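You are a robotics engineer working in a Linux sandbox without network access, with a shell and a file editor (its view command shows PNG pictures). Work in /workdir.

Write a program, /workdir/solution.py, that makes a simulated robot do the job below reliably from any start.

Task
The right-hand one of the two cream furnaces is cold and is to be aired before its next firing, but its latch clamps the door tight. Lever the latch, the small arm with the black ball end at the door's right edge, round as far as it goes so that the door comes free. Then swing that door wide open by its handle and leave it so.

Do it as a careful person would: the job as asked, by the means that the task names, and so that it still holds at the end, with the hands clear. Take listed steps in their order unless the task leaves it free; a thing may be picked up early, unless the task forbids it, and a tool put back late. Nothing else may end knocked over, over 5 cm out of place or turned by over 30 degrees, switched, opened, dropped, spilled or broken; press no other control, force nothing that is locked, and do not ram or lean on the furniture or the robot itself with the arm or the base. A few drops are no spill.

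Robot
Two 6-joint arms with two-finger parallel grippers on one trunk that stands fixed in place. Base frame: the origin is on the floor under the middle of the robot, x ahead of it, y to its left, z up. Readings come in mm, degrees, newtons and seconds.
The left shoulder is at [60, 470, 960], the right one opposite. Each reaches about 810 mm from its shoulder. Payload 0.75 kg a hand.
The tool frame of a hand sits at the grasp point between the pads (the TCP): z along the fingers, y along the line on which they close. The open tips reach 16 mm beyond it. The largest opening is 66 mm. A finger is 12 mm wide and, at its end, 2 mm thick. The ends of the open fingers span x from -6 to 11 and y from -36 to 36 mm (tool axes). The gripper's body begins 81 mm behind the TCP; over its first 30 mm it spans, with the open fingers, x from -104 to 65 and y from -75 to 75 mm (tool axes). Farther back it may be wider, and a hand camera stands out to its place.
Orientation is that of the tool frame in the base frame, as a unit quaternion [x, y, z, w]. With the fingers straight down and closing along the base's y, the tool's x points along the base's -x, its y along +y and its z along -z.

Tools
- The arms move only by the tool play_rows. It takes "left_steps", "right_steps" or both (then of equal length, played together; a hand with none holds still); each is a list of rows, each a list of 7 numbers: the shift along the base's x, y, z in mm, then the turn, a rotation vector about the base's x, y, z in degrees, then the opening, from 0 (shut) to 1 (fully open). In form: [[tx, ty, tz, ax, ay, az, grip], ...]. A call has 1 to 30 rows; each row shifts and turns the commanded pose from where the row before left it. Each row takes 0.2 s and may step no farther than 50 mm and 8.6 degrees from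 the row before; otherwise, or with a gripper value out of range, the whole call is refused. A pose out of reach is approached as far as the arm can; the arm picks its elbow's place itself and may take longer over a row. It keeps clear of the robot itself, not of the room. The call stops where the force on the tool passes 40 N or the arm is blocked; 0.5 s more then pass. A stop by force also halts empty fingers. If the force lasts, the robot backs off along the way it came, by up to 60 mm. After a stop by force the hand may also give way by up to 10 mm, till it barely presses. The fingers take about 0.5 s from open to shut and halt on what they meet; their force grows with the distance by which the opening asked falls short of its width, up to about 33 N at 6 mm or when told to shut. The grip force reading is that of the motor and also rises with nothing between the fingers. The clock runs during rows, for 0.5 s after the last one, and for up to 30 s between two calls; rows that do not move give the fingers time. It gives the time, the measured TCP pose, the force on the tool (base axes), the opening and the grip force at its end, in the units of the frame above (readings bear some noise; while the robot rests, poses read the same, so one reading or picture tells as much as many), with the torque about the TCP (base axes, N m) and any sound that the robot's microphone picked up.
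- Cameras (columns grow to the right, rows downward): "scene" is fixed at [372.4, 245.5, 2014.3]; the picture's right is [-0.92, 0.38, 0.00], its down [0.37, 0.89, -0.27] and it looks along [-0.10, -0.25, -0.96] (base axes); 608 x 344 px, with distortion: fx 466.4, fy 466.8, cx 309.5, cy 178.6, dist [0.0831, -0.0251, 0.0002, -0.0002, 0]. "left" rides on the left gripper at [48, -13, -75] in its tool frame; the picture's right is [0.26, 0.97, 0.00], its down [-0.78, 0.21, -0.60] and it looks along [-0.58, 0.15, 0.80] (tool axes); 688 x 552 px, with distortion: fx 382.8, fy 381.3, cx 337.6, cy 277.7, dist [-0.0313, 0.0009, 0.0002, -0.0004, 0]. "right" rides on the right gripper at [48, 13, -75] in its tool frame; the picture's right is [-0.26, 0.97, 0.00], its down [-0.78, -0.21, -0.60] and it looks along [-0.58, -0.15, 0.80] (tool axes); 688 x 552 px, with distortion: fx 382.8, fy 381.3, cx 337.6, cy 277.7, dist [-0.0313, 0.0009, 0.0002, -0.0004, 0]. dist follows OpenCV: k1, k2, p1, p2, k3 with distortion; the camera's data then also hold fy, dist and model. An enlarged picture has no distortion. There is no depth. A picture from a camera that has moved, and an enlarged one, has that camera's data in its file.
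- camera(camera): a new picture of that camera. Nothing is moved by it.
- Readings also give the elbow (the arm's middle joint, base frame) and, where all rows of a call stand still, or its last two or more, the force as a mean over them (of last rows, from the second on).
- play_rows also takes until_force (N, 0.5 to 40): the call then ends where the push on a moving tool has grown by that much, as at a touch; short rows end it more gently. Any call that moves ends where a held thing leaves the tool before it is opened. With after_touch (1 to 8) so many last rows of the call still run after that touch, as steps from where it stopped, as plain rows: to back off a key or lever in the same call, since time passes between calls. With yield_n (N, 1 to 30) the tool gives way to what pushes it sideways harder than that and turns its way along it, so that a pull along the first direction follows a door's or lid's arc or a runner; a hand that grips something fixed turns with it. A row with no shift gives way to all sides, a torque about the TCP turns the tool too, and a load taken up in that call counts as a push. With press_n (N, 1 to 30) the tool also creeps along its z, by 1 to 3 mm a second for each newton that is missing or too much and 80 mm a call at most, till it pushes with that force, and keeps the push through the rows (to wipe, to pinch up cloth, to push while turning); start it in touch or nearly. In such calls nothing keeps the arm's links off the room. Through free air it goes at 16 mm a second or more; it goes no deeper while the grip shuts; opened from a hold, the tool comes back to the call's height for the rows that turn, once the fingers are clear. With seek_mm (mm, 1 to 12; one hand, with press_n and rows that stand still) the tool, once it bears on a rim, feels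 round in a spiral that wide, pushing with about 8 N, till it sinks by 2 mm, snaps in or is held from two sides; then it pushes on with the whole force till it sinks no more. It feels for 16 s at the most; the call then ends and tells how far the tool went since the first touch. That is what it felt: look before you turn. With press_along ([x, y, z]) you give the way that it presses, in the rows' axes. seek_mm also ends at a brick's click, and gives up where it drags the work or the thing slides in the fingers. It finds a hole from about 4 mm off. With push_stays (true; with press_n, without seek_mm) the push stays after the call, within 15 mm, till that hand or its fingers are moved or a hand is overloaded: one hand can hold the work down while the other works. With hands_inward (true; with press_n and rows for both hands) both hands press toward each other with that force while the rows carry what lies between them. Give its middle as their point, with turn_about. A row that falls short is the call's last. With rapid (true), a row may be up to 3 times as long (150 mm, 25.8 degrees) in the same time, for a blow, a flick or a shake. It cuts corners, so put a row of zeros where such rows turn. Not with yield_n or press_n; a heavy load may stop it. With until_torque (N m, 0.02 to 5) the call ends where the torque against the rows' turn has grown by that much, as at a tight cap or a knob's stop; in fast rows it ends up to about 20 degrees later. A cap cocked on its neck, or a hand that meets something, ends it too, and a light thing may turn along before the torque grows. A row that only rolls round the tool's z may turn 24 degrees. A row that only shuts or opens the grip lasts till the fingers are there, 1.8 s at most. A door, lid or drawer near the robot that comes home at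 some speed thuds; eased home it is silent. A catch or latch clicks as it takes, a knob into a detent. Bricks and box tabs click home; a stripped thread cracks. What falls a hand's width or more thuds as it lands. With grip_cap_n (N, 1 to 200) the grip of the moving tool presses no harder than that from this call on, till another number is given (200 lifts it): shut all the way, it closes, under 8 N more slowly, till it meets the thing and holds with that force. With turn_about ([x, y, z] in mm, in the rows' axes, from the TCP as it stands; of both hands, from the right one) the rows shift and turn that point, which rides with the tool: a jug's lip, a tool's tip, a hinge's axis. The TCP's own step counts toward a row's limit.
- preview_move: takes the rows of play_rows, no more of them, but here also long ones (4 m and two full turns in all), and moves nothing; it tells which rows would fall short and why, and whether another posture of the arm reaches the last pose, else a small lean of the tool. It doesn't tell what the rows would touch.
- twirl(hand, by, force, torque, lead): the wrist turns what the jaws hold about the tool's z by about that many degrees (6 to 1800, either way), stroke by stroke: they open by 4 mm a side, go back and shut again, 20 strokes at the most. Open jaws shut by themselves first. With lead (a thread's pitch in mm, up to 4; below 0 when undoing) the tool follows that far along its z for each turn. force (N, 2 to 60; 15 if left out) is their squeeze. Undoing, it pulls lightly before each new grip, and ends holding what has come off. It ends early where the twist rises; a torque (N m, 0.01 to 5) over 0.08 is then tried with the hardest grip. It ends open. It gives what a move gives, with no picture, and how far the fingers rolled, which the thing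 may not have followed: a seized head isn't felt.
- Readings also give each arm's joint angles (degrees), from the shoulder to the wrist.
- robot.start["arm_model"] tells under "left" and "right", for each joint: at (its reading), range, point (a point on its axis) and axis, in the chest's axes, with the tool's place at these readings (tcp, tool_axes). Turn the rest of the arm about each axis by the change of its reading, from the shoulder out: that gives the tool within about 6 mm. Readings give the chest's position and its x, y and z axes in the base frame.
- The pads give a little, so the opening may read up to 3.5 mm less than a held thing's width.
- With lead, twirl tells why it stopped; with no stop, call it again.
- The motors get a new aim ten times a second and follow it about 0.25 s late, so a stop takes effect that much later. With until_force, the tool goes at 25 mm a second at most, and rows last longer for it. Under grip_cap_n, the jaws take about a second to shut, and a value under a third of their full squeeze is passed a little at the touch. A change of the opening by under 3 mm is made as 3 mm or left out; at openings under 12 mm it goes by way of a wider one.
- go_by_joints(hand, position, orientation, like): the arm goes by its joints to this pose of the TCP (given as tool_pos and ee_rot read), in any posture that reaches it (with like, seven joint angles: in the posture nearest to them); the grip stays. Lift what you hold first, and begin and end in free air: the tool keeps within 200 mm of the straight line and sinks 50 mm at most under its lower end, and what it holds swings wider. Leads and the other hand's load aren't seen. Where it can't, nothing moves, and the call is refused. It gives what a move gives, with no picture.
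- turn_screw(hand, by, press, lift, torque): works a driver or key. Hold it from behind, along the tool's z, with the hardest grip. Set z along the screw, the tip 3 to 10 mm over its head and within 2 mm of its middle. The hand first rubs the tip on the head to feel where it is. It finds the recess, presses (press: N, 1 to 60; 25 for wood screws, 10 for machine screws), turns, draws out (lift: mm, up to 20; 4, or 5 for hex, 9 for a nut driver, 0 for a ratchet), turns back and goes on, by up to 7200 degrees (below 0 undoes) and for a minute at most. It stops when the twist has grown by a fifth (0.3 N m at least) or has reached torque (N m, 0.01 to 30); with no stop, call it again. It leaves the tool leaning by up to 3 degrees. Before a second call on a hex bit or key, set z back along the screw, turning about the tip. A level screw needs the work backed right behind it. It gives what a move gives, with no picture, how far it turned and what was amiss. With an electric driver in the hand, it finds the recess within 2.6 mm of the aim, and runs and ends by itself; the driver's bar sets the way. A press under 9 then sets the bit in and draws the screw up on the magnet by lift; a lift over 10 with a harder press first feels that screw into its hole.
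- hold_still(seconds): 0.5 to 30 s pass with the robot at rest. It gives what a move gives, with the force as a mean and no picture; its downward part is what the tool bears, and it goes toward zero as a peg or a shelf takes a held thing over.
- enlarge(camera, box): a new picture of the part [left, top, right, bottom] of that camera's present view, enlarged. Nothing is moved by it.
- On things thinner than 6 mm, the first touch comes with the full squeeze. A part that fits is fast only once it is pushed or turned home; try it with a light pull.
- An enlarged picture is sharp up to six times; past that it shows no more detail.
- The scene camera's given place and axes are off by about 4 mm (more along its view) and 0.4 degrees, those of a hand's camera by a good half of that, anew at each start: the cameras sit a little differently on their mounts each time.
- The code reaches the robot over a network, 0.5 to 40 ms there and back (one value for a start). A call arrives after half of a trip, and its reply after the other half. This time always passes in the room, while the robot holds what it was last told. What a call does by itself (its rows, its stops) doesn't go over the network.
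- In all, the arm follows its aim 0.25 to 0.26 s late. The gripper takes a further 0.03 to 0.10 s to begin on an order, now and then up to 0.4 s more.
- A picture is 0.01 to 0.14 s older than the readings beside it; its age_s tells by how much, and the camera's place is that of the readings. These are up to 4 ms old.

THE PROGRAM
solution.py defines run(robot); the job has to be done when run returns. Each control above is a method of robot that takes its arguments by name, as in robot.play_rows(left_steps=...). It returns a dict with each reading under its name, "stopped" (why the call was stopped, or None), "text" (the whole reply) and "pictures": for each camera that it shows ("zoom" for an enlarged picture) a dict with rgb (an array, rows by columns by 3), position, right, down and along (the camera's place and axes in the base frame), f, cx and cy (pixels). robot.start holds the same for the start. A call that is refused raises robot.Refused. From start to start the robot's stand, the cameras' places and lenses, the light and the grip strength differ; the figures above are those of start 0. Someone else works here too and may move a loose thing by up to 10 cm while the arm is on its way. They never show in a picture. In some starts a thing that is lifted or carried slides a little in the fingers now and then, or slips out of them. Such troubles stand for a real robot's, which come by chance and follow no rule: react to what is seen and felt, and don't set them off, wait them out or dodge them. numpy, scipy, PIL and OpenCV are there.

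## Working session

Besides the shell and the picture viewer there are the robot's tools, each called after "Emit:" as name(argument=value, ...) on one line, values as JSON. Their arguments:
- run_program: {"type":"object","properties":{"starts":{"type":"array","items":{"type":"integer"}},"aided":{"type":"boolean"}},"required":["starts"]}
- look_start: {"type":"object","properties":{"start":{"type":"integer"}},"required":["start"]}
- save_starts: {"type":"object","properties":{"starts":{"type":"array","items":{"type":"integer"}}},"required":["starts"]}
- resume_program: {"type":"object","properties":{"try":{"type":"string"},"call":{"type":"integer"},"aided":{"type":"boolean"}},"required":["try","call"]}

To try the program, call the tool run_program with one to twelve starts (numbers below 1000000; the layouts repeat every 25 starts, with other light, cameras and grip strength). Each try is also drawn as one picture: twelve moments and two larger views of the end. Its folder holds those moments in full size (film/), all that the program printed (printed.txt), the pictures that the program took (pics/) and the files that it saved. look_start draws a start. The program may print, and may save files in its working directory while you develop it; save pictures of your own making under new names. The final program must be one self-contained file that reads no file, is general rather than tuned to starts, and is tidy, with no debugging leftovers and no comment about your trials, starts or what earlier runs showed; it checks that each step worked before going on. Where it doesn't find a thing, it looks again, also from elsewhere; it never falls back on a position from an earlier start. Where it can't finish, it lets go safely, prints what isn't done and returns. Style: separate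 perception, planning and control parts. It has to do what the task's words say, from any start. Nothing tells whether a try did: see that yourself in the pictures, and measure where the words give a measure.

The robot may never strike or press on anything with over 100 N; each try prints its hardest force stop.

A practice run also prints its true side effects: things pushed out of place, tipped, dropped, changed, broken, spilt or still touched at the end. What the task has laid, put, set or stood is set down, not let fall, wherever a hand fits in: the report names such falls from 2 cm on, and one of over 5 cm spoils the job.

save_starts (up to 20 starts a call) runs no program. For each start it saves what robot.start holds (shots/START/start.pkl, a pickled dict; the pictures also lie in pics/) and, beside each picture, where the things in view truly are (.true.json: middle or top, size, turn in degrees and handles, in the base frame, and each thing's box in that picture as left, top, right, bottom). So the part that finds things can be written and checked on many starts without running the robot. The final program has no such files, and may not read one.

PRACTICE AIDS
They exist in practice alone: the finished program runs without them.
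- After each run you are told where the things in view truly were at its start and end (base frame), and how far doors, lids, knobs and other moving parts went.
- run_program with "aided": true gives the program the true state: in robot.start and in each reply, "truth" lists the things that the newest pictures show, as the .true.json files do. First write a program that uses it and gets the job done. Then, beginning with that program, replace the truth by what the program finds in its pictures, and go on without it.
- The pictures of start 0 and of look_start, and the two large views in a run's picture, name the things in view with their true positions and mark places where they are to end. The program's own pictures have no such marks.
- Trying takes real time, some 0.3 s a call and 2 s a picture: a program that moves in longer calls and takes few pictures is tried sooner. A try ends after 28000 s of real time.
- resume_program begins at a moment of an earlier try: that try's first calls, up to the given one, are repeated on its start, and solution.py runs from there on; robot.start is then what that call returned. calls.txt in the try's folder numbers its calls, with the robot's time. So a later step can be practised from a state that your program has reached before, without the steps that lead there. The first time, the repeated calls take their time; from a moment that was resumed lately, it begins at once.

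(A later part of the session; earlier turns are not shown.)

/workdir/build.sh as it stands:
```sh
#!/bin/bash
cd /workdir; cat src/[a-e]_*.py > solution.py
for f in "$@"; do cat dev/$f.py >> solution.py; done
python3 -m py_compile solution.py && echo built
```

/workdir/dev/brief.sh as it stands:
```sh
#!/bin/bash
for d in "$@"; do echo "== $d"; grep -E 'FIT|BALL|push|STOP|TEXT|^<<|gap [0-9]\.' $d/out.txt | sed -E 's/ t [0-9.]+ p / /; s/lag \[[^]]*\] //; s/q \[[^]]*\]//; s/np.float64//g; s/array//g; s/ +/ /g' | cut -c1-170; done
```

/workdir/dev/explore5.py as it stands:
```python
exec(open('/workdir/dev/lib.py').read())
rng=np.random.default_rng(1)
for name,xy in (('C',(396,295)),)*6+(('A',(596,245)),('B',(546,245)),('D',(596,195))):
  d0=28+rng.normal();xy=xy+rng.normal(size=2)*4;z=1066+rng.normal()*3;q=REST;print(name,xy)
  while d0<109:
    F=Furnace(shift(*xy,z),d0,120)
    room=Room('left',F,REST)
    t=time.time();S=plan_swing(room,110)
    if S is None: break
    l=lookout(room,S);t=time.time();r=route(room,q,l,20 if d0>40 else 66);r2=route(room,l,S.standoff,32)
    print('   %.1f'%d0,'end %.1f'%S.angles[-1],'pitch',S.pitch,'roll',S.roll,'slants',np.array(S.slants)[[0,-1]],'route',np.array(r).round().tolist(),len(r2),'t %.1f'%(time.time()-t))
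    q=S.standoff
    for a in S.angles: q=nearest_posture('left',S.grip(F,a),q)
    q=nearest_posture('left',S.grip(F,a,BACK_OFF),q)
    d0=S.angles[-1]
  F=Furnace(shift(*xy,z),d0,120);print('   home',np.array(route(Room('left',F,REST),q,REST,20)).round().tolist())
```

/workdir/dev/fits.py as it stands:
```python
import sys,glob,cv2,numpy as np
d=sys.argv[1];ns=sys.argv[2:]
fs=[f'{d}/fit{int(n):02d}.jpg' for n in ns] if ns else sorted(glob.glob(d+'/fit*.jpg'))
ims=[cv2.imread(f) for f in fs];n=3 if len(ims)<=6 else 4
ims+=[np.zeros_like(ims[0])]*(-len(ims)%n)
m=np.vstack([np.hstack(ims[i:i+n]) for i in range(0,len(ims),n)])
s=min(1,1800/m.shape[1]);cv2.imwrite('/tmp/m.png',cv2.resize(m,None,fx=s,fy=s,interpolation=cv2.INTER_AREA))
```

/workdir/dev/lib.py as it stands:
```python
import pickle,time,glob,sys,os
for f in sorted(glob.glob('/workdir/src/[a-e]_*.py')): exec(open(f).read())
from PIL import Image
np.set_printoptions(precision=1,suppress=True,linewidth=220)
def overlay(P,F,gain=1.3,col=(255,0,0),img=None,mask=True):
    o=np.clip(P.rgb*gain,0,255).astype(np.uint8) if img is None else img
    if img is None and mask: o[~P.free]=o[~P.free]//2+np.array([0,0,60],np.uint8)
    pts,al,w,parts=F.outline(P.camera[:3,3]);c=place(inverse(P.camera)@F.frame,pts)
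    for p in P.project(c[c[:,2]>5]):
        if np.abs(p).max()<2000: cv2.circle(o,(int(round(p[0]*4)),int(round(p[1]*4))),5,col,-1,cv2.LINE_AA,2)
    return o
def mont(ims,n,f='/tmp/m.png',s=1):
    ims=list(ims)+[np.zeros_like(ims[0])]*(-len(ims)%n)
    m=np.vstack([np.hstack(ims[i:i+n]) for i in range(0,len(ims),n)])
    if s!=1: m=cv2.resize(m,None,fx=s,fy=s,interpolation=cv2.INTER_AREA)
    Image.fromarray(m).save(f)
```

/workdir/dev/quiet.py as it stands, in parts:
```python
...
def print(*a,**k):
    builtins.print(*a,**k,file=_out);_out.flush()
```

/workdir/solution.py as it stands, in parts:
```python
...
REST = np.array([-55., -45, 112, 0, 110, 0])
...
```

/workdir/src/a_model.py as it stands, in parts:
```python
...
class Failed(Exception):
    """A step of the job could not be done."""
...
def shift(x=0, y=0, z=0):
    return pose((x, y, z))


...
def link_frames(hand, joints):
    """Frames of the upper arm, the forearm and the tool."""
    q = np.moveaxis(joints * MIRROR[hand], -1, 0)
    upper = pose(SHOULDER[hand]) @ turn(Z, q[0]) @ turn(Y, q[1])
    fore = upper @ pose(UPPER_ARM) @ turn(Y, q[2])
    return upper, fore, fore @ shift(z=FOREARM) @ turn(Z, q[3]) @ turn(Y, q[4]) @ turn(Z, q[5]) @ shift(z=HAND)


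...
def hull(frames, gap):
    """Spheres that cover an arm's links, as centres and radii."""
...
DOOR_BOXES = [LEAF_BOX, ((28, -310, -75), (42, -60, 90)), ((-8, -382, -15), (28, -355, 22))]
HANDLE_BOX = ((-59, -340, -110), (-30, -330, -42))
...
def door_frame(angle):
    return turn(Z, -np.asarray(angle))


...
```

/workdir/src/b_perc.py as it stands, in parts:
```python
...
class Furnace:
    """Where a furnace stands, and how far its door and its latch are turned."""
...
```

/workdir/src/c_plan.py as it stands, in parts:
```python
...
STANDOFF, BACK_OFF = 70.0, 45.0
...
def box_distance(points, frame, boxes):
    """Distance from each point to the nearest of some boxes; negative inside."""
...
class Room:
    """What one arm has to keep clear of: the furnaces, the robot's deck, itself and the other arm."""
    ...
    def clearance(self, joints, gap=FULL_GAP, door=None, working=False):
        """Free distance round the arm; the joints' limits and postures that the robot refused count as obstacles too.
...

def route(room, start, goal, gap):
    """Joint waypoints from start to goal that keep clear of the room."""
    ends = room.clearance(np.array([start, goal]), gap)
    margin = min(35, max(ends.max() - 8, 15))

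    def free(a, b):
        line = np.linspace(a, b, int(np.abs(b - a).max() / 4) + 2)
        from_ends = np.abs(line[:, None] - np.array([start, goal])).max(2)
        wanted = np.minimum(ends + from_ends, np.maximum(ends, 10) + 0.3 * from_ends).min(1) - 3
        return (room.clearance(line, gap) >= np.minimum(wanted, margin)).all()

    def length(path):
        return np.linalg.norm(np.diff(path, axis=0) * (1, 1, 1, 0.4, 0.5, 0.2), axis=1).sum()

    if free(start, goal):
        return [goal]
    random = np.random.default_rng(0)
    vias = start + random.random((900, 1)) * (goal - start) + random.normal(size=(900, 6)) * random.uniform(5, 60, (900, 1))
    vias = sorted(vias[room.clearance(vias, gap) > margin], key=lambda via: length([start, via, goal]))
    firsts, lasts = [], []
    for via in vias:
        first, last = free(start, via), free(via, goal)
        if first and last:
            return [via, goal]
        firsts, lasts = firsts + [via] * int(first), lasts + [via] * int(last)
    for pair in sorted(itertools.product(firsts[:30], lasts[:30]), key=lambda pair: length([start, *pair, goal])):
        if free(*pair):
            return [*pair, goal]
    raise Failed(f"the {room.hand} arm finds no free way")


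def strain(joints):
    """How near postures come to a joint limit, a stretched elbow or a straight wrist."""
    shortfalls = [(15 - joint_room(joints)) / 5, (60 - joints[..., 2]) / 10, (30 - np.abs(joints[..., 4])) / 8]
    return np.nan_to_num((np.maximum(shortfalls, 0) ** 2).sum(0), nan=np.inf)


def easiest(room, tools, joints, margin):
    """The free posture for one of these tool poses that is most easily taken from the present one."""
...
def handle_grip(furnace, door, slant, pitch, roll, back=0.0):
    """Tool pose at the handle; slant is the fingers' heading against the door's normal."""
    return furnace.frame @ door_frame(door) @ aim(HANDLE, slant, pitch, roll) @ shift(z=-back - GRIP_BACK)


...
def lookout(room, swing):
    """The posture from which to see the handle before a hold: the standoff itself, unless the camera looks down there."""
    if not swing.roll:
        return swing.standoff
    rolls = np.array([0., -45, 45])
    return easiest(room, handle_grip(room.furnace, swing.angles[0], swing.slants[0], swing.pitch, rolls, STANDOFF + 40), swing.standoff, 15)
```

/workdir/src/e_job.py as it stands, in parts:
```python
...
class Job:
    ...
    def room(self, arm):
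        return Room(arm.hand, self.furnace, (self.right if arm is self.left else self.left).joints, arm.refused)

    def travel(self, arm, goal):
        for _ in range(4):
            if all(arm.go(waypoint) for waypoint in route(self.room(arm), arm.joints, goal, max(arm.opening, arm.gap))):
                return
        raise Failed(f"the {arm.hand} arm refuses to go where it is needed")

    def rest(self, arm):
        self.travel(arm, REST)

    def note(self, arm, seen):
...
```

```bash
cd /workdir && cat > dev/explore6.py <<'EOF'
exec(open('/workdir/dev/lib.py').read())
def detail(room,q,gap):
    frames=link_frames(room.hand,q);c,r=hull(frames,gap);F=room.furnace;leaf=F.frame@door_frame(F.door)
    d=box_distance(c,leaf,DOOR_BOXES)-r;h=box_distance(c,leaf,[HANDLE_BOX])-r
    return 'door %.0f@%d handle %.0f@%d'%(d.min(),d.argmin(),h.min(),h.argmin()),'clr %.0f'%room.clearance(q[None],gap)[0]
for door in (90,94,97,99,101):
    F=Furnace(shift(396,295,1066),door,120);room=Room('left',F,REST)
    print(door,'REST',detail(room,REST,20))
    for q in ([-30,-45,112,0,110,0],[0,-45,112,0,110,0],[-90,-45,112,0,110,0],[-120,-45,112,0,110,0]):
        print('    ',q,detail(room,np.array(q,float),20))
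EOF
python3 dev/explore6.py; timeout 500 python3 dev/explore5.py 2>&1 | tail -20
```

```text
90 REST ('door 26@10 handle 36@4', 'clr 26')
     [-30, -45, 112, 0, 110, 0] ('door 78@12 handle 52@2', 'clr 52')
     [0, -45, 112, 0, 110, 0] ('door 73@25 handle 64@0', 'clr 58')
     [-90, -45, 112, 0, 110, 0] ('door -51@7 handle 9@4', 'clr -51')
     [-120, -45, 112, 0, 110, 0] ('door -54@8 handle 28@4', 'clr -54')
94 REST ('door 17@6 handle 24@4', 'clr 17')
     [-30, -45, 112, 0, 110, 0] ('door 58@2 handle 30@2', 'clr 30')
     [0, -45, 112, 0, 110, 0] ('door 58@25 handle 40@0', 'clr 40')
     [-90, -45, 112, 0, 110, 0] ('door -50@6 handle -12@4', 'clr -50')
     [-120, -45, 112, 0, 110, 0] ('door -59@7 handle 8@4', 'clr -59')
97 REST ('door 4@5 handle 7@2', 'clr 4')
     [-30, -45, 112, 0, 110, 0] ('door 40@2 handle 16@2', 'clr 16')
     [0, -45, 112, 0, 110, 0] ('door 47@25 handle 23@0', 'clr 23')
     [-90, -45, 112, 0, 110, 0] ('door -45@6 handle -17@4', 'clr -45')
     [-120, -45, 112, 0, 110, 0] ('door -46@7 handle -4@4', 'clr -46')
99 REST ('door -3@5 handle -3@2', 'clr -3')
     [-30, -45, 112, 0, 110, 0] ('door 28@2 handle 9@2', 'clr 9')
     [0, -45, 112, 0, 110, 0] ('door 39@25 handle 13@0', 'clr 13')
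     [-90, -45, 112, 0, 110, 0] ('door -45@5 handle -17@4', 'clr -45')
     [-120, -45, 112, 0, 110, 0] ('door -54@6 handle -8@4', 'clr -54')
101 REST ('door -5@5 handle -11@2', 'clr -11')
     [-30, -45, 112, 0, 110, 0] ('door 16@2 handle 4@0', 'clr 4')
     [0, -45, 112, 0, 110, 0] ('door 29@0 handle 4@0', 'clr 4')
     [-90, -45, 112, 0, 110, 0] ('door -45@5 handle -16@4', 'clr -45')
     [-120, -45, 112, 0, 110, 0] ('door -56@6 handle -9@4', 'clr -56')
C [399.3 296.3]
   28.3 end 84.1 pitch 40.0 roll 0.0 slants [ 3. 42.] route [[69.0, -35.0, 91.0, -13.0, 73.0, 69.0], [99.0, 3.0, 106.0, -54.0, 66.0, 95.0]] 1 t 0.3
   84.1 end 97.1 pitch 55.0 roll 180.0 slants [-30. -30.] route [[116.0, -49.0, 93.0, 24.0, 92.0, 88.0], [-7.0, -57.0, 134.0, 34.0, 118.0, -64.0]] 1 t 0.2
   home [[-23.0, -10.0, 133.0, -3.0, 116.0, 20.0], [-55.0, -45.0, 112.0, 0.0, 110.0, 0.0]]
C [397.8 292.9]
   28.9 end 84.3 pitch 40.0 roll 0.0 slants [ 3. 39.] route [[70.0, -36.0, 90.0, -13.0, 73.0, 68.0], [100.0, 2.0, 105.0, -53.0, 66.0, 94.0]] 1 t 0.3
   84.3 end 99.1 pitch 55.0 roll 180.0 slants [-27. -36.] route [[165.0, -47.0, 142.0, -39.0, 117.0, 136.0], [-9.0, -58.0, 133.0, 35.0, 120.0, -62.0]] 1 t 0.1
Traceback (most recent call last):
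  File "/workdir/dev/explore5.py", line 16, in <module>
    F=Furnace(shift(*xy,z),d0,120);print('   home',np.array(route(Room('left',F,REST),q,REST,20)).round().tolist())
                                                            ~~~~~^^^^^^^^^^^^^^^^^^^^^^^^^^^^^^^
  File "<string>", line 98, in route
Failed: the left arm finds no free way
```

```bash
cd /workdir && python3 - <<'EOF'
import re
p='src/c_plan.py';s=open(p).read()
old=s[s.index('def route(room'):s.index('def strain(')]
new='''def route(room, start, goal, gap):
    """Joint waypoints from start to goal that keep clear of the room: by a wide margin, or else as clear as the ends are."""
    ends = room.clearance(np.array([start, goal]), gap)
    random = np.random.default_rng(0)
    vias = start + random.random((900, 1)) * (goal - start) + random.normal(size=(900, 6)) * random.uniform(5, 60, (900, 1))

    def free(a, b):
        line = np.linspace(a, b, int(np.abs(b - a).max() / 4) + 2)
        from_ends = np.abs(line[:, None] - np.array([start, goal])).max(2)
        wanted = np.minimum(ends + from_ends, np.maximum(ends, 10) + 0.3 * from_ends).min(1) - 3
        return (room.clearance(line, gap) >= np.minimum(wanted, margin)).all()

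    def length(path):
        return np.linalg.norm(np.diff([start, *path, goal], axis=0) * (1, 1, 1, 0.4, 0.5, 0.2), axis=1).sum()

    for margin in (np.clip(ends.max() - 8, 15, 35), np.clip(ends.min() - 3, 3, 12)):
        if free(start, goal):
            return [goal]
        firsts, lasts = [], []
        for via in sorted(vias[room.clearance(vias, gap) > margin], key=lambda via: length([via])):
            first, last = free(start, via), free(via, goal)
            if first and last:
                return [via, goal]
            firsts, lasts = firsts + [via] * int(first), lasts + [via] * int(last)
        for pair in sorted(itertools.product(firsts[:30], lasts[:30]), key=length):
            if free(*pair):
                return [*pair, goal]
    raise Failed(f"the {room.hand} arm finds no free way")


def resting(room):
    """The drawn-in posture, swivelled at the shoulder as far as an open door asks."""
    options = REST + np.outer((0, 20, 40, 55), np.eye(6)[0])
    return options[np.minimum(room.clearance(options), 40).argmax()]


'''
s=s.replace(old,new);open(p,'w').write(s)
p='src/e_job.py';s=open(p).read()
s=s.replace("        self.travel(arm, REST)\n","        self.travel(arm, resting(self.room(arm)))\n");open(p,'w').write(s)
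p='dev/explore5.py';s=open(p).read()
s=s.replace("print('   home',np.array(route(Room('left',F,REST),q,REST,20)).round().tolist())","room=Room('left',F,REST);t=time.time();print('   home',q.round(),np.array(route(room,q,resting(room),20)).round().tolist(),room.clearance(np.array([q,resting(room)]),20),'%.1f'%(time.time()-t))");open(p,'w').write(s)
EOF
timeout 570 python3 dev/explore5.py 2>&1 | tail -50
```

```text
C [399.3 296.3]
   28.3 end 84.1 pitch 40.0 roll 0.0 slants [ 3. 42.] route [[69.0, -35.0, 91.0, -13.0, 73.0, 69.0], [99.0, 3.0, 106.0, -54.0, 66.0, 95.0]] 1 t 0.3
   84.1 end 97.1 pitch 55.0 roll 180.0 slants [-30. -30.] route [[116.0, -49.0, 93.0, 24.0, 92.0, 88.0], [-7.0, -57.0, 134.0, 34.0, 118.0, -64.0]] 1 t 0.3
   home [-19. -51. 142.  21. 117.  39.] [[-15.0, -45.0, 112.0, 0.0, 110.0, 0.0]] [12.1 22.4] 0.0
C [397.8 292.9]
   28.9 end 84.3 pitch 40.0 roll 0.0 slants [ 3. 39.] route [[70.0, -36.0, 90.0, -13.0, 73.0, 68.0], [100.0, 2.0, 105.0, -53.0, 66.0, 94.0]] 1 t 0.4
   84.3 end 99.1 pitch 55.0 roll 180.0 slants [-27. -36.] route [[165.0, -47.0, 142.0, -39.0, 117.0, 136.0], [-9.0, -58.0, 133.0, 35.0, 120.0, -62.0]] 1 t 0.1
   home [-14. -47. 140.  19. 117.  35.] [[9.0, -48.0, 126.0, 5.0, 111.0, 32.0], [0.0, -45.0, 112.0, 0.0, 110.0, 0.0]] [12.3 14.7] 0.0
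C [397.2 295.1]
   28.4 end 84.1 pitch 40.0 roll 0.0 slants [ 3. 42.] route [[70.0, -36.0, 90.0, -13.0, 73.0, 68.0], [99.0, 3.0, 105.0, -53.0, 67.0, 94.0]] 1 t 0.3
   84.1 end 98.1 pitch 55.0 roll 180.0 slants [-27. -33.] route [[114.0, -50.0, 92.0, 24.0, 94.0, 88.0], [-11.0, -59.0, 133.0, 35.0, 121.0, -63.0]] 1 t 0.3
   home [-17. -49. 140.  20. 118.  37.] [[-15.0, -45.0, 112.0, 0.0, 110.0, 0.0]] [12.2 17.8] 0.0
C [395.3 293.1]
   27.3 end 84.1 pitch 40.0 roll 0.0 slants [ 3. 39.] route [[69.0, -34.0, 89.0, -13.0, 74.0, 68.0], [99.0, 4.0, 103.0, -53.0, 67.0, 94.0]] 1 t 0.3
   84.1 end 99.0 pitch 55.0 roll 180.0 slants [-27. -39.] route [[116.0, -51.0, 93.0, 24.0, 93.0, 88.0], [-9.0, -59.0, 133.0, 35.0, 120.0, -61.0]] 1 t 0.3
   home [-11. -47. 140.  19. 117.  35.] [[23.0, -61.0, 110.0, -10.0, 110.0, 21.0], [0.0, -45.0, 112.0, 0.0, 110.0, 0.0]] [12.5 14.3] 0.1
C [394.8 291.9]
   28.0 end 81.0 pitch 40.0 roll 0.0 slants [ 3. 24.] route [[70.0, -35.0, 90.0, -13.0, 73.0, 68.0], [99.0, 4.0, 104.0, -53.0, 67.0, 94.0]] 1 t 0.3
   81.0 end 98.0 pitch 55.0 roll 180.0 slants [-27. -33.] route [[107.0, -50.0, 102.0, 5.0, 114.0, 51.0], [7.0, -61.0, 134.0, 37.0, 110.0, -43.0]] 1 t 0.2
   home [-16. -50. 141.  21. 118.  38.] [[-15.0, -45.0, 112.0, 0.0, 110.0, 0.0]] [12.2 21.3] 0.0
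C [394.9 300.2]
   28.0 end 84.0 pitch 40.0 roll 0.0 slants [ 3. 42.] route [[70.0, -36.0, 91.0, -13.0, 74.0, 68.0], [100.0, 2.0, 105.0, -53.0, 67.0, 94.0]] 1 t 0.3
Traceback (most recent call last):
  File "/workdir/dev/explore5.py", line 10, in <module>
    l=lookout(room,S);t=time.time();r=route(room,q,l,20 if d0>40 else 66);r2=route(room,l,S.standoff,32)
  File "<string>", line 239, in lookout
  File "<string>", line 117, in easiest
Failed: the left arm finds no free posture
```

```bash
cd /workdir && python3 - <<'EOF'
p='src/c_plan.py';s=open(p).read()
old=s[s.index("    rolls = np.array([0., -45, 45])"):]
new='''    tools = [handle_grip(room.furnace, swing.angles[0], swing.slants[0] + aside, swing.pitch - flatter, roll, STANDOFF + back)
             for aside, flatter, roll, back in itertools.product((-12, 0, 12), (0, 12), (-45, 0, 45), (20, 40))]
    return easiest(room, np.array(tools), swing.standoff, 15)
'''
s=s.replace(old,new);open(p,'w').write(s)
EOF
timeout 570 python3 dev/explore5.py 2>&1 | tail -50
```

```text
C [399.3 296.3]
   28.3 end 84.1 pitch 40.0 roll 0.0 slants [ 3. 42.] route [[69.0, -35.0, 91.0, -13.0, 73.0, 69.0], [99.0, 3.0, 106.0, -54.0, 66.0, 95.0]] 1 t 0.3
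   84.1 end 97.1 pitch 55.0 roll 180.0 slants [-30. -30.] route [[134.0, -49.0, 78.0, -90.0, 1.0, 82.0], [1.0, -59.0, 137.0, 35.0, 112.0, -58.0]] 1 t 0.3
   home [-19. -51. 142.  21. 117.  39.] [[-15.0, -45.0, 112.0, 0.0, 110.0, 0.0]] [12.1 22.4] 0.0
C [397.8 292.9]
   28.9 end 84.3 pitch 40.0 roll 0.0 slants [ 3. 39.] route [[70.0, -36.0, 90.0, -13.0, 73.0, 68.0], [100.0, 2.0, 105.0, -53.0, 66.0, 94.0]] 1 t 0.4
   84.3 end 99.1 pitch 55.0 roll 180.0 slants [-27. -36.] route [[121.0, -52.0, 95.0, 24.0, 90.0, 91.0], [0.0, -60.0, 137.0, 36.0, 113.0, -54.0]] 1 t 0.3
   home [-14. -47. 140.  19. 117.  35.] [[9.0, -48.0, 126.0, 5.0, 111.0, 32.0], [0.0, -45.0, 112.0, 0.0, 110.0, 0.0]] [12.3 14.7] 0.0
C [397.2 295.1]
   28.4 end 84.1 pitch 40.0 roll 0.0 slants [ 3. 42.] route [[70.0, -36.0, 90.0, -13.0, 73.0, 68.0], [99.0, 3.0, 105.0, -53.0, 67.0, 94.0]] 1 t 0.4
   84.1 end 98.1 pitch 55.0 roll 180.0 slants [-27. -33.] route [[119.0, -51.0, 94.0, 24.0, 91.0, 91.0], [-1.0, -61.0, 137.0, 36.0, 114.0, -55.0]] 1 t 0.3
   home [-17. -49. 140.  20. 118.  37.] [[-15.0, -45.0, 112.0, 0.0, 110.0, 0.0]] [12.2 17.8] 0.0
C [395.3 293.1]
   27.3 end 84.1 pitch 40.0 roll 0.0 slants [ 3. 39.] route [[69.0, -34.0, 89.0, -13.0, 74.0, 68.0], [99.0, 4.0, 103.0, -53.0, 67.0, 94.0]] 1 t 0.4
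   84.1 end 99.0 pitch 55.0 roll 180.0 slants [-27. -39.] route [[121.0, -52.0, 94.0, 24.0, 90.0, 92.0], [1.0, -61.0, 137.0, 36.0, 113.0, -53.0]] 1 t 0.3
   home [-11. -47. 140.  19. 117.  35.] [[23.0, -61.0, 110.0, -10.0, 110.0, 21.0], [0.0, -45.0, 112.0, 0.0, 110.0, 0.0]] [12.5 14.3] 0.1
C [394.8 291.9]
   28.0 end 81.0 pitch 40.0 roll 0.0 slants [ 3. 24.] route [[70.0, -35.0, 90.0, -13.0, 73.0, 68.0], [99.0, 4.0, 104.0, -53.0, 67.0, 94.0]] 1 t 0.3
   81.0 end 98.0 pitch 55.0 roll 180.0 slants [-27. -33.] route [[84.0, -65.0, 144.0, 6.0, 97.0, 40.0], [38.0, -70.0, 138.0, 29.0, 91.0, -7.0]] 1 t 0.0
   home [-16. -50. 141.  21. 118.  38.] [[-15.0, -45.0, 112.0, 0.0, 110.0, 0.0]] [12.2 21.3] 0.0
C [394.9 300.2]
   28.0 end 84.0 pitch 40.0 roll 0.0 slants [ 3. 42.] route [[70.0, -36.0, 91.0, -13.0, 74.0, 68.0], [100.0, 2.0, 105.0, -53.0, 67.0, 94.0]] 1 t 0.3
   84.0 end 97.0 pitch 55.0 roll 180.0 slants [-27. -36.] route [[141.0, -53.0, 124.0, 40.0, 49.0, 37.0], [28.0, -65.0, 122.0, 30.0, 113.0, -88.0], [7.0, -54.0, 135.0, 34.0, 113.0, -107.0]] 2 t 0.5
   home [-15. -50. 140.  20. 119.  37.] [[-15.0, -45.0, 112.0, 0.0, 110.0, 0.0]] [12.3 18.9] 0.0
A [588.4 244.3]
   25.3 end 110.0 pitch 10.0 roll 0.0 slants [ 0. 36.] route [[57.0, 1.0, 105.0, 65.0, -12.0, 4.0], [77.0, 21.0, 106.0, 73.0, -53.0, -50.0]] 1 t 0.2
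   home [ -47.   -2.  142. -120. -101.   34.] [[-55.0, -45.0, 112.0, 0.0, 110.0, 0.0]] [10.8 58. ] 0.0
B [546.9 253.5]
   28.2 end 110.0 pitch 40.0 roll 0.0 slants [ 3. 18.] route [[67.0, 5.0, 96.0, -30.0, 59.0, 73.0], [77.0, 12.0, 94.0, -51.0, 51.0, 77.0]] 1 t 0.1
   home [ -35.  -18.  131.   38.  100. -132.] [[-55.0, -45.0, 112.0, 0.0, 110.0, 0.0]] [18.4 58. ] 0.0
D [604.2 197.6]
   27.6 end 110.0 pitch 10.0 roll 0.0 slants [ 0. 21.] route [[57.0, 5.0, 99.0, 65.0, -9.0, 1.0], [76.0, 25.0, 98.0, 74.0, -50.0, -54.0]] 1 t 0.2
   home [ -29.    3.  134. -118. -101.   37.] [[-55.0, -45.0, 112.0, 0.0, 110.0, 0.0]] [10.7 58. ] 0.0
```

```bash
cd /workdir && ./build.sh hooks
```

```text
built
```

Emit:
run_program(starts=[2], aided=true)

```text
start 2: the program ran to its end; ended at 296 s after 257 calls; force stops 2, the hardest at 48 N; side effects: none; picture: runs/025_start2/film.png
truly, at the start (base frame, mm): right furnace latch middle [352.0, -81.0, 1066.0], turned to -0.0 degrees (shut 0.0, open 120.0); right furnace door middle [396.0, 108.0, 1073.0], turned to 0.0 degrees (shut 0.0, open 110.0); left furnace latch middle [352.0, 453.0, 1066.0], turned to -0.0 degrees (shut 0.0, open 120.0); left furnace door middle [396.0, 642.0, 1073.0], turned to 0.0 degrees (shut 0.0, open 110.0)
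truly, at the end (base frame, mm): right furnace latch middle [352.0, -114.0, 1085.0], turned to 120.0 degrees (shut 0.0, open 120.0); right furnace door middle [209.0, 311.0, 1073.0], turned to 94.8 degrees (shut 0.0, open 110.0); left furnace latch middle [352.0, 453.0, 1066.0], turned to -0.0 degrees (shut 0.0, open 120.0); left furnace door middle [396.0, 642.0, 1073.0], turned to 0.0 degrees (shut 0.0, open 110.0)
truly, parts that move: right furnace latch turns from 0 (shut) to 120 (open) degrees: -0 at the start, -0 to 120 on the way, 120 at the end; right furnace door turns from 0 (shut) to 110 (open) degrees: 0 at the start, 0 to 94.8 on the way, 94.8 at the end; left furnace latch turns from 0 (shut) to 120 (open) degrees: -0 at the start, -0 to -0 on the way, -0 at the end; left furnace door turns from 0 (shut) to 110 (open) degrees: 0 at the start, 0 to 0 on the way, 0 at the end; right furnace controller start key slides from 0 (shut) to 3 (open) mm: -0 at the start, -0 to -0 on the way, -0 at the end; right furnace controller stop key slides from 0 (shut) to 3 (open) mm: -0 at the start, -0 to -0 on the way, -0 at the end; right furnace controller heat dial turns from 0 (shut) to 120 (open) degrees: 0 at the start, 0 to 0 on the way, 0 at the end; left furnace controller stop key slides from 0 (shut) to 3 (open) mm: -0 at the start, -0 to -0 on the way, -0 at the end
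Trying again, because the left arm finds no free posture.
Trying again, because the left arm finds no free posture.
Not done, because the left arm finds no free posture: the door is not swung wide open.
```

```bash
cd /workdir && grep -n -E '^>>|^<<|STOP|FIT|HELD' runs/025_start2/out.txt | sed -E 's/np.float64//g; s/array//g; s/ +/ /g' | cut -c1-260
```

```text
1:>> find_furnace
16:FIT 1 match 0.95 door -0.0 latch 0.0 guess 0.0 0.0 dhandle [-0.7 -5.4 -0.5] drot [-3. -2.2 4.2] at [ 346.9 313.7 1048.5]
17:>> look_around left (0, 1, 2, 3)
25:FIT 2 match 0.88 door -0.0 latch -0.0 guess 0.0 0.0 dhandle [32.3 -3.8 -6.7] drot [ 4.9 -1. -3.4] at [ 406.2 297.4 1088.5]
30:FIT 3 match 0.86 door -0.0 latch -0.0 guess -0.0 -0.0 dhandle [-6.7 -8.1 3.6] drot [-0.6 0.3 -1.1] at [ 394.3 285.8 1062.8]
31:>> rest left
37:<< find_furnace [ 397.7 291.6 1062.8] [ 0. 0. -0.6] -0.0010148635236000754 -0.0003116857902244035 {'left': ([ 0.8, -0.4, -0.3, -0.7, 0.8, 4.3]), 'right': ([-1.9, 0. , 0.1, 2.7, 0.4, 4.3])}
38:>> free_latch
39:>> take_ball
44:FIT 4 match 0.93 door -0.0 latch 0.0 guess -0.0 -0.0 dhandle [ 5.9 -9.7 5. ] drot [-0.4 -1. -1.8] at [ 412.5 280.5 1066.6]
61:>> release 66.0 70.0
62:HELD 5
68:>> see_latch
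71:FIT 6 match 0.91 door -0.0 latch 66.4 guess -0.0 33.9 dhandle [-0.6 0. -0.7] drot [-0. -0.1 0.2] at [ 394.9 289.8 1062.1]
72:>> take_ball
74:FIT 7 match 0.88 door -0.0 latch 66.4 guess -0.0 66.4 dhandle [-1.4 2.4 -4.6] drot [0.2 0.3 0.4] at [ 393.6 292. 1058.9]
97: r push21.3 t 91.2 p [ 321. -109.6 1077.8] lag [ 11.8 -29. -2.5] F [3.3, 1.7, 0.6] gap 29.5 q [ 81. 11. 113. 81. -84. -27.] L 120.0 D 0.0 STOP stopped in row 2 (right hand): the force on the tool passed its limit at 40 N (the readings are from after the sto
98: r push22.0 t 92.6 p [ 320.7 -107.8 1077. ] lag [ 12.9 -30.5 1.5] F [4.2, 1.4, -0.1] gap 28.8 q [ 82. 11. 113. 80. -83. -22.] L 120.0 D 0.0 STOP stopped in row 3 (right hand): the force on the tool passed its limit at 48 N (the readings are from after the s
99:>> release 66.0 70.0
100:HELD 8
106:>> see_latch
109:FIT 9 match 0.90 door -0.0 latch 120.6 guess -0.0 99.2 dhandle [ 1. -0.5 0.6] drot [-0.1 -0.2 0.2] at [ 396.4 289.6 1062.7]
110:<< free_latch [ 397. 289.6 1062.7] [ 0. 0. -0.8] -0.0022085512826256815 120.55573312513376 {'left': ([ 1. , -0.4, -0.4, -0.7, 0.8, 4.4]), 'right': ([-1.1, 0. , -0. , 3.2, 1.4, 4.6])}
111:>> pull_door right 28.0
112:>> take_handle right (([-0., 28.]), (20.0), (0.0), ([ 0., 12.]))
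118:FIT 10 match 0.74 door -0.0 latch 120.6 guess -0.0 120.6 dhandle [-3.2 5.7 -5.1] drot [ 0.3 1. -0.3] at [ 397.2 294.6 1058. ]
134:>> release 20.0 45.0
135:HELD 11
140:>> release 20.0 45.0
141:>> rest right
150:<< pull_door [ 397.5 290.6 1064.4] [ 0. 0. -0.8] 27.532706949104636 120.55532331963481 {'left': ([ 0.9, -0.5, -0.4, -0.6, 0.8, 4.2]), 'right': ([-1.2, -0.2, -0.2, 2.9, 1.6, 4.2])}
151:>> pull_door left 110.0
152:>> take_handle left (([27.5, 84.2]), (40.0), (0.0), ([ 3., 42.]))
160:FIT 12 match 0.71 door 27.1 latch 120.6 guess 27.5 120.6 dhandle [ 3.9 -1.8 1. ] drot [-0.1 0.2 1.5] at [ 392.5 295.7 1064.2]
183:>> release 20.0 45.0
184:HELD 13
189:>> take_handle left (([84.1, 98. ]), (55.0), (180.0), ([-27., -33.]))
197:FIT 14 match 0.51 door 83.6 latch 120.6 guess 84.1 120.6 dhandle [-4.2 -4.3 -2. ] drot [ 0.1 -0.2 -0.9] at [ 392.9 283.4 1063.3]
198:FIT 15 match 0.51 door 83.7 latch 120.6 guess 84.1 120.6 dhandle [-4.1 -4.3 -2.6] drot [-0.4 -0.1 -0.8] at [ 393. 284.3 1062.8]
199:>> release 20.0 45.0
200:>> rest left
203:<< pull_door [ 397.5 290.6 1064.4] [ 0. 0. -0.8] 84.09893979143231 120.55532331963481 {'left': ([ 0.9, -0.5, -0.4, -0.6, 0.8, 4.2]), 'right': ([-1.2, -0.2, -0.2, 2.9, 1.6, 4.2])}
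204:>> look_around right (1, 2)
211:FIT 16 match 0.95 door 82.7 latch 120.6 guess 84.1 120.6 dhandle [ 1.2 -9.2 1.8] drot [-0.1 -0.1 0. ] at [ 399. 290.1 1067.1]
212:>> rest right
218:>> pull_door left 110.0
219:>> take_handle left (([82.7, 98.3]), (55.0), (180.0), ([-27., -39.]))
223:FIT 17 match 0.52 door 83.8 latch 120.6 guess 82.7 120.6 dhandle [-3.7 7.2 1.4] drot [-0.1 -0.3 -0.7] at [ 392.8 287.5 1067.3]
224:FIT 18 match 0.52 door 83.7 latch 120.6 guess 82.7 120.6 dhandle [-3.7 6.9 1.1] drot [ 0.1 -0.4 -0.7] at [ 392.6 286.9 1067.7]
225:>> release 20.0 45.0
226:>> rest left
230:<< pull_door [ 397.5 290.6 1064.4] [ 0. 0. -0.8] 82.67901327483554 120.55532331963481 {'left': ([ 0.9, -0.5, -0.4, -0.6, 0.8, 4.2]), 'right': ([-1.2, -0.2, -0.2, 2.9, 1.6, 4.2])}
231:>> look_around right (1, 2)
238:FIT 19 match 0.92 door 81.9 latch 120.6 guess 82.7 120.6 dhandle [ 1.9 -3.9 0.9] drot [-0.1 -0.3 0.1] at [ 399.2 291.6 1067. ]
239:>> rest right
245:>> pull_door left 110.0
246:>> take_handle left (([81.9, 98.4]), (55.0), (180.0), ([-27., -39.]))
250:FIT 20 match 0.43 door 83.5 latch 120.6 guess 81.9 120.6 dhandle [-3.3 10.4 0. ] drot [-0.3 -0.7 -0.7] at [ 392.5 287.7 1068.7]
251:FIT 21 match 0.53 door 82.9 latch 120.6 guess 81.9 120.6 dhandle [-1.7 2.3 -9.6] drot [-0.5 -0.7 -1.6] at [ 394.1 278.5 1059. ]
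252:>> release 20.0 45.0
253:>> rest left
257:<< pull_door [ 397.5 290.6 1064.4] [ 0. 0. -0.8] 81.93901830783395 120.55532331963481 {'left': ([ 0.9, -0.5, -0.4, -0.6, 0.8, 4.2]), 'right': ([-1.2, -0.2, -0.2, 2.9, 1.6, 4.2])}
258:>> look_around right (1, 2)
265:FIT 22 match 0.96 door 83.0 latch 120.6 guess 81.9 120.6 dhandle [0.3 4. 0.6] drot [-0.3 -0.2 0.3] at [ 397.4 290.4 1066.4]
266:>> rest right
272:>> pull_door left 110.0
273:>> take_handle left (([83., 98.]), (55.0), (180.0), ([-27., -33.]))
277:FIT 23 match 0.55 door 83.6 latch 120.6 guess 83.0 120.6 dhandle [-3.7 2.4 -1.5] drot [-0.3 0.1 -1.1] at [ 393.4 283.8 1062.2]
278:FIT 24 match 0.56 door 83.4 latch 120.6 guess 83.0 120.6 dhandle [-4. -0.5 -5. ] drot [-0.4 0.1 -1.5] at [ 392.9 279.9 1059. ]
291: TEXT STOP ["left hand out of reach, approached as far as the arm can: row 1 (row 1: the arm would meet the robot's body; short by 6.0 mm and 3.0 degrees)"]
292:>> release 20.0 45.0
293:HELD 25
298:>> take_handle left (([94.4, 98.3]), (55.0), (180.0), ([-27., -39.]))
299:>> withdraw
300:>> release 66.0 45.0
301:>> rest right
303:>> rest left
305:>> pull_door left 110.0
306:>> take_handle left (([94.4, 98.3]), (55.0), (180.0), ([-27., -39.]))
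307:>> withdraw
308:>> release 66.0 45.0
309:>> rest right
311:>> rest left
313:>> pull_door left 110.0
314:>> take_handle left (([94.4, 98.3]), (55.0), (180.0), ([-27., -39.]))
315:>> withdraw
316:>> release 66.0 45.0
317:>> rest right
319:>> rest left
```

View /workdir/runs/025_start2/film.png

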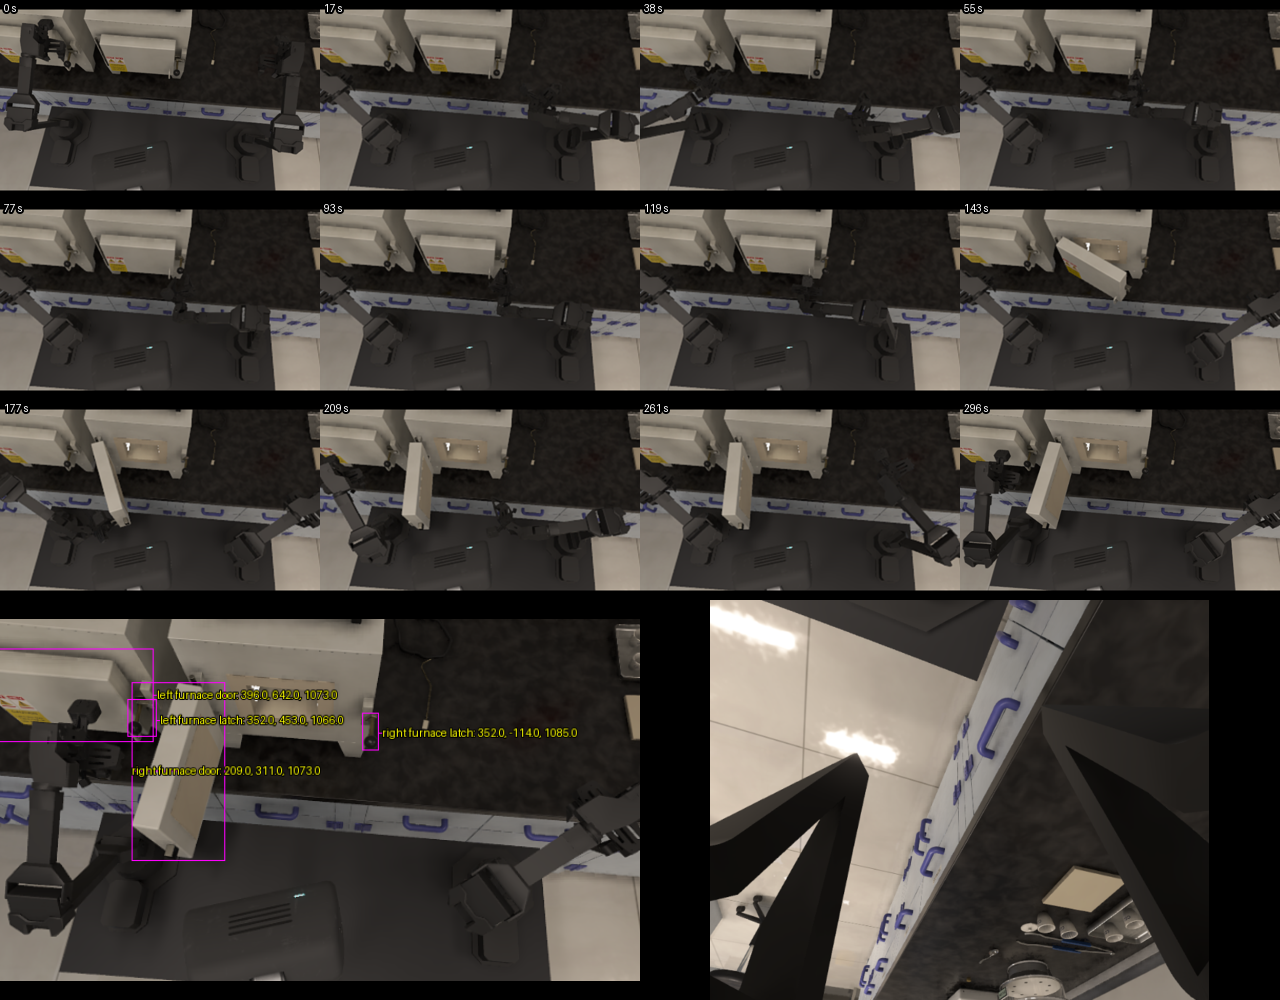

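```bash
cd /workdir && python3 dev/fits.py runs/025_start2 14 17 21 24 25 13; sed -n '183,198p;273,298p' runs/025_start2/out.txt | sed -E 's/np.float64//g; s/array//g; s/ +/ /g' | cut -c1-220
```

```text
>> release 20.0 45.0
HELD 13
 l push0.0 t 183.8 p [ 59.4 312.9 988.9] lag [-0. -0.9 1.4] F [-4.0, 5.8, 2.0] gap 4.7 q [154. -41. 153. -44. 92. 116.] L 120.0 D 84.4 
 l t 185.1 p [ 59.9 312.6 989. ] lag [-0.5 -0.7 1.3] F [-3.2, 3.0, 1.9] gap 19.8 q [153. -41. 153. -45. 92. 116.] L 120.0 D 84.4 
 l t 186.2 p [ 47.6 325.4 1003.2] lag [-2.7 -0.2 2.9] F [10.2, 0.9, -6.3] gap 19.8 q [161. -41. 150. -42. 98. 120.] L 120.0 D 84.4 
 l t 187.3 p [ 33.5 336.2 1017.8] lag [-2.1 -0.1 2.9] F [10.1, -0.6, -6.4] gap 19.8 q [167. -39. 146. -40. 104. 122.] L 120.0 D 84.4 
>> take_handle left (([84.1, 98. ]), (55.0), (180.0), ([-27., -33.]))
 l t 189.6 p [ -38.6 360.4 1088.4] lag [-1.7 -0.9 6.9] F [-0.4, 1.9, -7.1] gap 19.8 q [143. -44. 122. -8. 96. 104.] L 120.0 D 84.4 
 l t 190.9 p [ -81.2 378.4 1278.3] lag [0.3 2.2 7.5] F [-1.4, -0.2, -8.3] gap 19.8 q [119. -50. 96. 23. 89. 88.] L 120.0 D 84.4 
 l t 192.2 p [ -25.8 339.9 1214.4] lag [ 0. 1.7 -0.8] F [-2.6, -4.8, 8.2] gap 19.8 q [ 88. -52. 106. 27. 95. 51.] L 120.0 D 84.4 
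 l t 193.5 p [ 28.7 337.1 1155.6] lag [-1.2 1.2 -0.1] F [0.9, -5.2, 8.0] gap 19.8 q [ 59. -54. 117. 29. 101. 14.] L 120.0 D 84.4 
 l t 194.8 p [ 63.1 352.4 1105.8] lag [-1.2 0. -0.1] F [3.6, -3.6, 7.8] gap 19.8 q [ 29. -57. 127. 32. 107. -23.] L 120.0 D 84.4 
 l t 196.1 p [ 80. 365.4 1064.4] lag [-1.1 -1.3 0.2] F [6.6, -2.6, 6.1] gap 19.8 q [ -1. -60. 137. 35. 112. -60.] L 120.0 D 84.4 
 l t 197.8 p [ 80.4 365.4 1064.1] lag [-1.5 -1.3 0.5] F [5.3, -4.6, 4.8] gap 65.9 q [ -1. -60. 138. 36. 112. -60.] L 120.0 D 84.4 
FIT 14 match 0.51 door 83.6 latch 120.6 guess 84.1 120.6 dhandle [-4.2 -4.3 -2. ] drot [ 0.1 -0.2 -0.9] at [ 392.9 283.4 1063.3]
FIT 15 match 0.51 door 83.7 latch 120.6 guess 84.1 120.6 dhandle [-4.1 -4.3 -2.6] drot [-0.4 -0.1 -0.8] at [ 393. 284.3 1062.8]
>> take_handle left (([83., 98.]), (55.0), (180.0), ([-27., -33.]))
 l t 266.8 p [ 149.4 449.5 1090.2] lag [-0.3 -2.1 -0.4] F [3.2, 4.3, 8.9] gap 65.9 q [-26. -52. 125. 18. 110. -29.] L 120.0 D 84.4 
 l t 268.1 p [ 79.8 359.7 1064.1] lag [-2.2 -1.6 0.5] F [5.3, -0.9, 5.8] gap 65.9 q [ 4. -60. 138. 36. 109. -54.] L 120.0 D 84.4 
 l t 269.4 p [ 79.3 359.4 1064.1] lag [-1.7 -1.2 0.5] F [7.0, 0.1, 7.3] gap 65.9 q [ 4. -60. 138. 36. 109. -54.] L 120.0 D 84.4 
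FIT 23 match 0.55 door 83.6 latch 120.6 guess 83.0 120.6 dhandle [-3.7 2.4 -1.5] drot [-0.3 0.1 -1.1] at [ 393.4 283.8 1062.2]
FIT 24 match 0.56 door 83.4 latch 120.6 guess 83.0 120.6 dhandle [-4. -0.5 -5. ] drot [-0.4 0.1 -1.5] at [ 392.9 279.9 1059. ]
 l t 272.0 p [ 79.2 359. 1064.2] lag [-1.6 -0.8 0.4] F [6.3, -1.7, 4.9] gap 32.0 q [ 4. -60. 138. 36. 109. -54.] L 120.0 D 84.4 
 l t 273.3 p [ 77.2 355.9 1058.8] lag [ 0.4 -0.6 -0.2] F [3.7, 4.2, 7.4] gap 32.0 q [ 7. -61. 139. 36. 107. -7.] L 120.0 D 84.4 
 l t 274.7 p [ 76.1 351.9 1052.9] lag [-0.3 -0.5 0.5] F [5.0, -0.8, 8.0] gap 32.0 q [ 11. -61. 140. 36. 104. 40.] L 120.0 D 84.4 
 l t 276.0 p [ 74. 348.5 1048.1] lag [-0.5 -1. 0.2] F [4.9, 2.9, 8.0] gap 32.0 q [ 15. -61. 141. 36. 102. 88.] L 120.0 D 84.4 
 l t 277.8 p [ 60.7 322.8 1006.6] lag [ 0.6 -1. 0.3] F [1.5, 1.0, 6.6] gap 32.0 q [ 41. -62. 150. 34. 81. 104.] L 120.0 D 84.4 
 l t 279.0 p [ 55.9 309. 987.9] lag [ 0.3 -1. -1.4] F [0.4, 7.6, 7.3] gap 32.0 q [ 52. -61. 153. 32. 70. 110.] L 120.0 D 83.5 
 l t 279.7 p [ 55.7 308.7 986.3] lag [-0. -0.4 -1.5] F [-5.6, 1.8, 6.2] gap 32.0 q [ 52. -60. 153. 33. 70. 110.] L 120.0 D 83.5 
 l t 281.2 p [ 52.8 308.8 985.9] lag [ 2.8 -0.4 -1.1] F [-9.8, 2.4, 6.1] gap 6.1 q [ 52. -60. 153. 33. 71. 110.] L 120.0 D 83.5 
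 l push3.0 t 282.5 p [ 55.1 332.1 986. ] lag [0.6 0.7 0.6] F [0.6, -7.6, 5.9] gap 6.1 q [ 35. -63. 154. 36. 84. 93.] L 120.0 D 87.4 
 l push0.0 t 283.6 p [ 58.9 354.9 985.9] lag [0.9 0.1 1. ] F [-6.6, -2.1, 0.2] gap 6.1 q [ 14. -63. 154. 35. 98. 72.] L 120.0 D 91.4 
 l push0.0 t 284.9 p [ 63.5 373.6 985.5] lag [1.5 4.1 0.9] F [-8.4, -2.0, -2.0] gap 6.1 q [ -3. -60. 153. 31. 107. 54.] L 120.0 D 94.6 
 l push2.2 t 285.6 p [ 63.5 373.9 985.5] lag [ 6.4 20.7 0.1] F [-8.4, 1.6, -1.9] gap 6.1 q [ -3. -60. 153. 31. 107. 54.] L 120.0 D 94.7 
 TEXT STOP ["left hand out of reach, approached as far as the arm can: row 1 (row 1: the arm would meet the robot's body; short by 6.0 mm and 3.0 degrees)"]
>> release 20.0 45.0
HELD 25
 l push0.0 t 286.3 p [ 63.5 374. 985.5] lag [ 0.1 -0.6 1.1] F [-7.5, 2.5, -1.5] gap 6.1 q [ -3. -60. 153. 31. 107. 54.] L 120.0 D 94.7 
 l t 288.1 p [ 65.3 373.6 986.3] lag [-1.7 -0.3 0.3] F [-1.7, -8.8, -5.4] gap 17.6 q [ -3. -60. 153. 31. 107. 52.] L 120.0 D 94.8 
 l t 289.3 p [ 70.3 386.3 1004.2] lag [-0.7 -0.6 2. ] F [-3.7, -9.3, -7.4] gap 19.1 q [-11. -58. 149. 28. 113. 47.] L 120.0 D 94.8 
 l t 290.6 p [ 76.7 397.4 1021.4] lag [ 0.5 -2.3 2.8] F [-8.4, -3.7, -8.3] gap 20.2 q [-17. -55. 145. 26. 117. 41.] L 120.0 D 94.8 
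>> take_handle left (([94.4, 98.3]), (55.0), (180.0), ([-27., -39.]))
```

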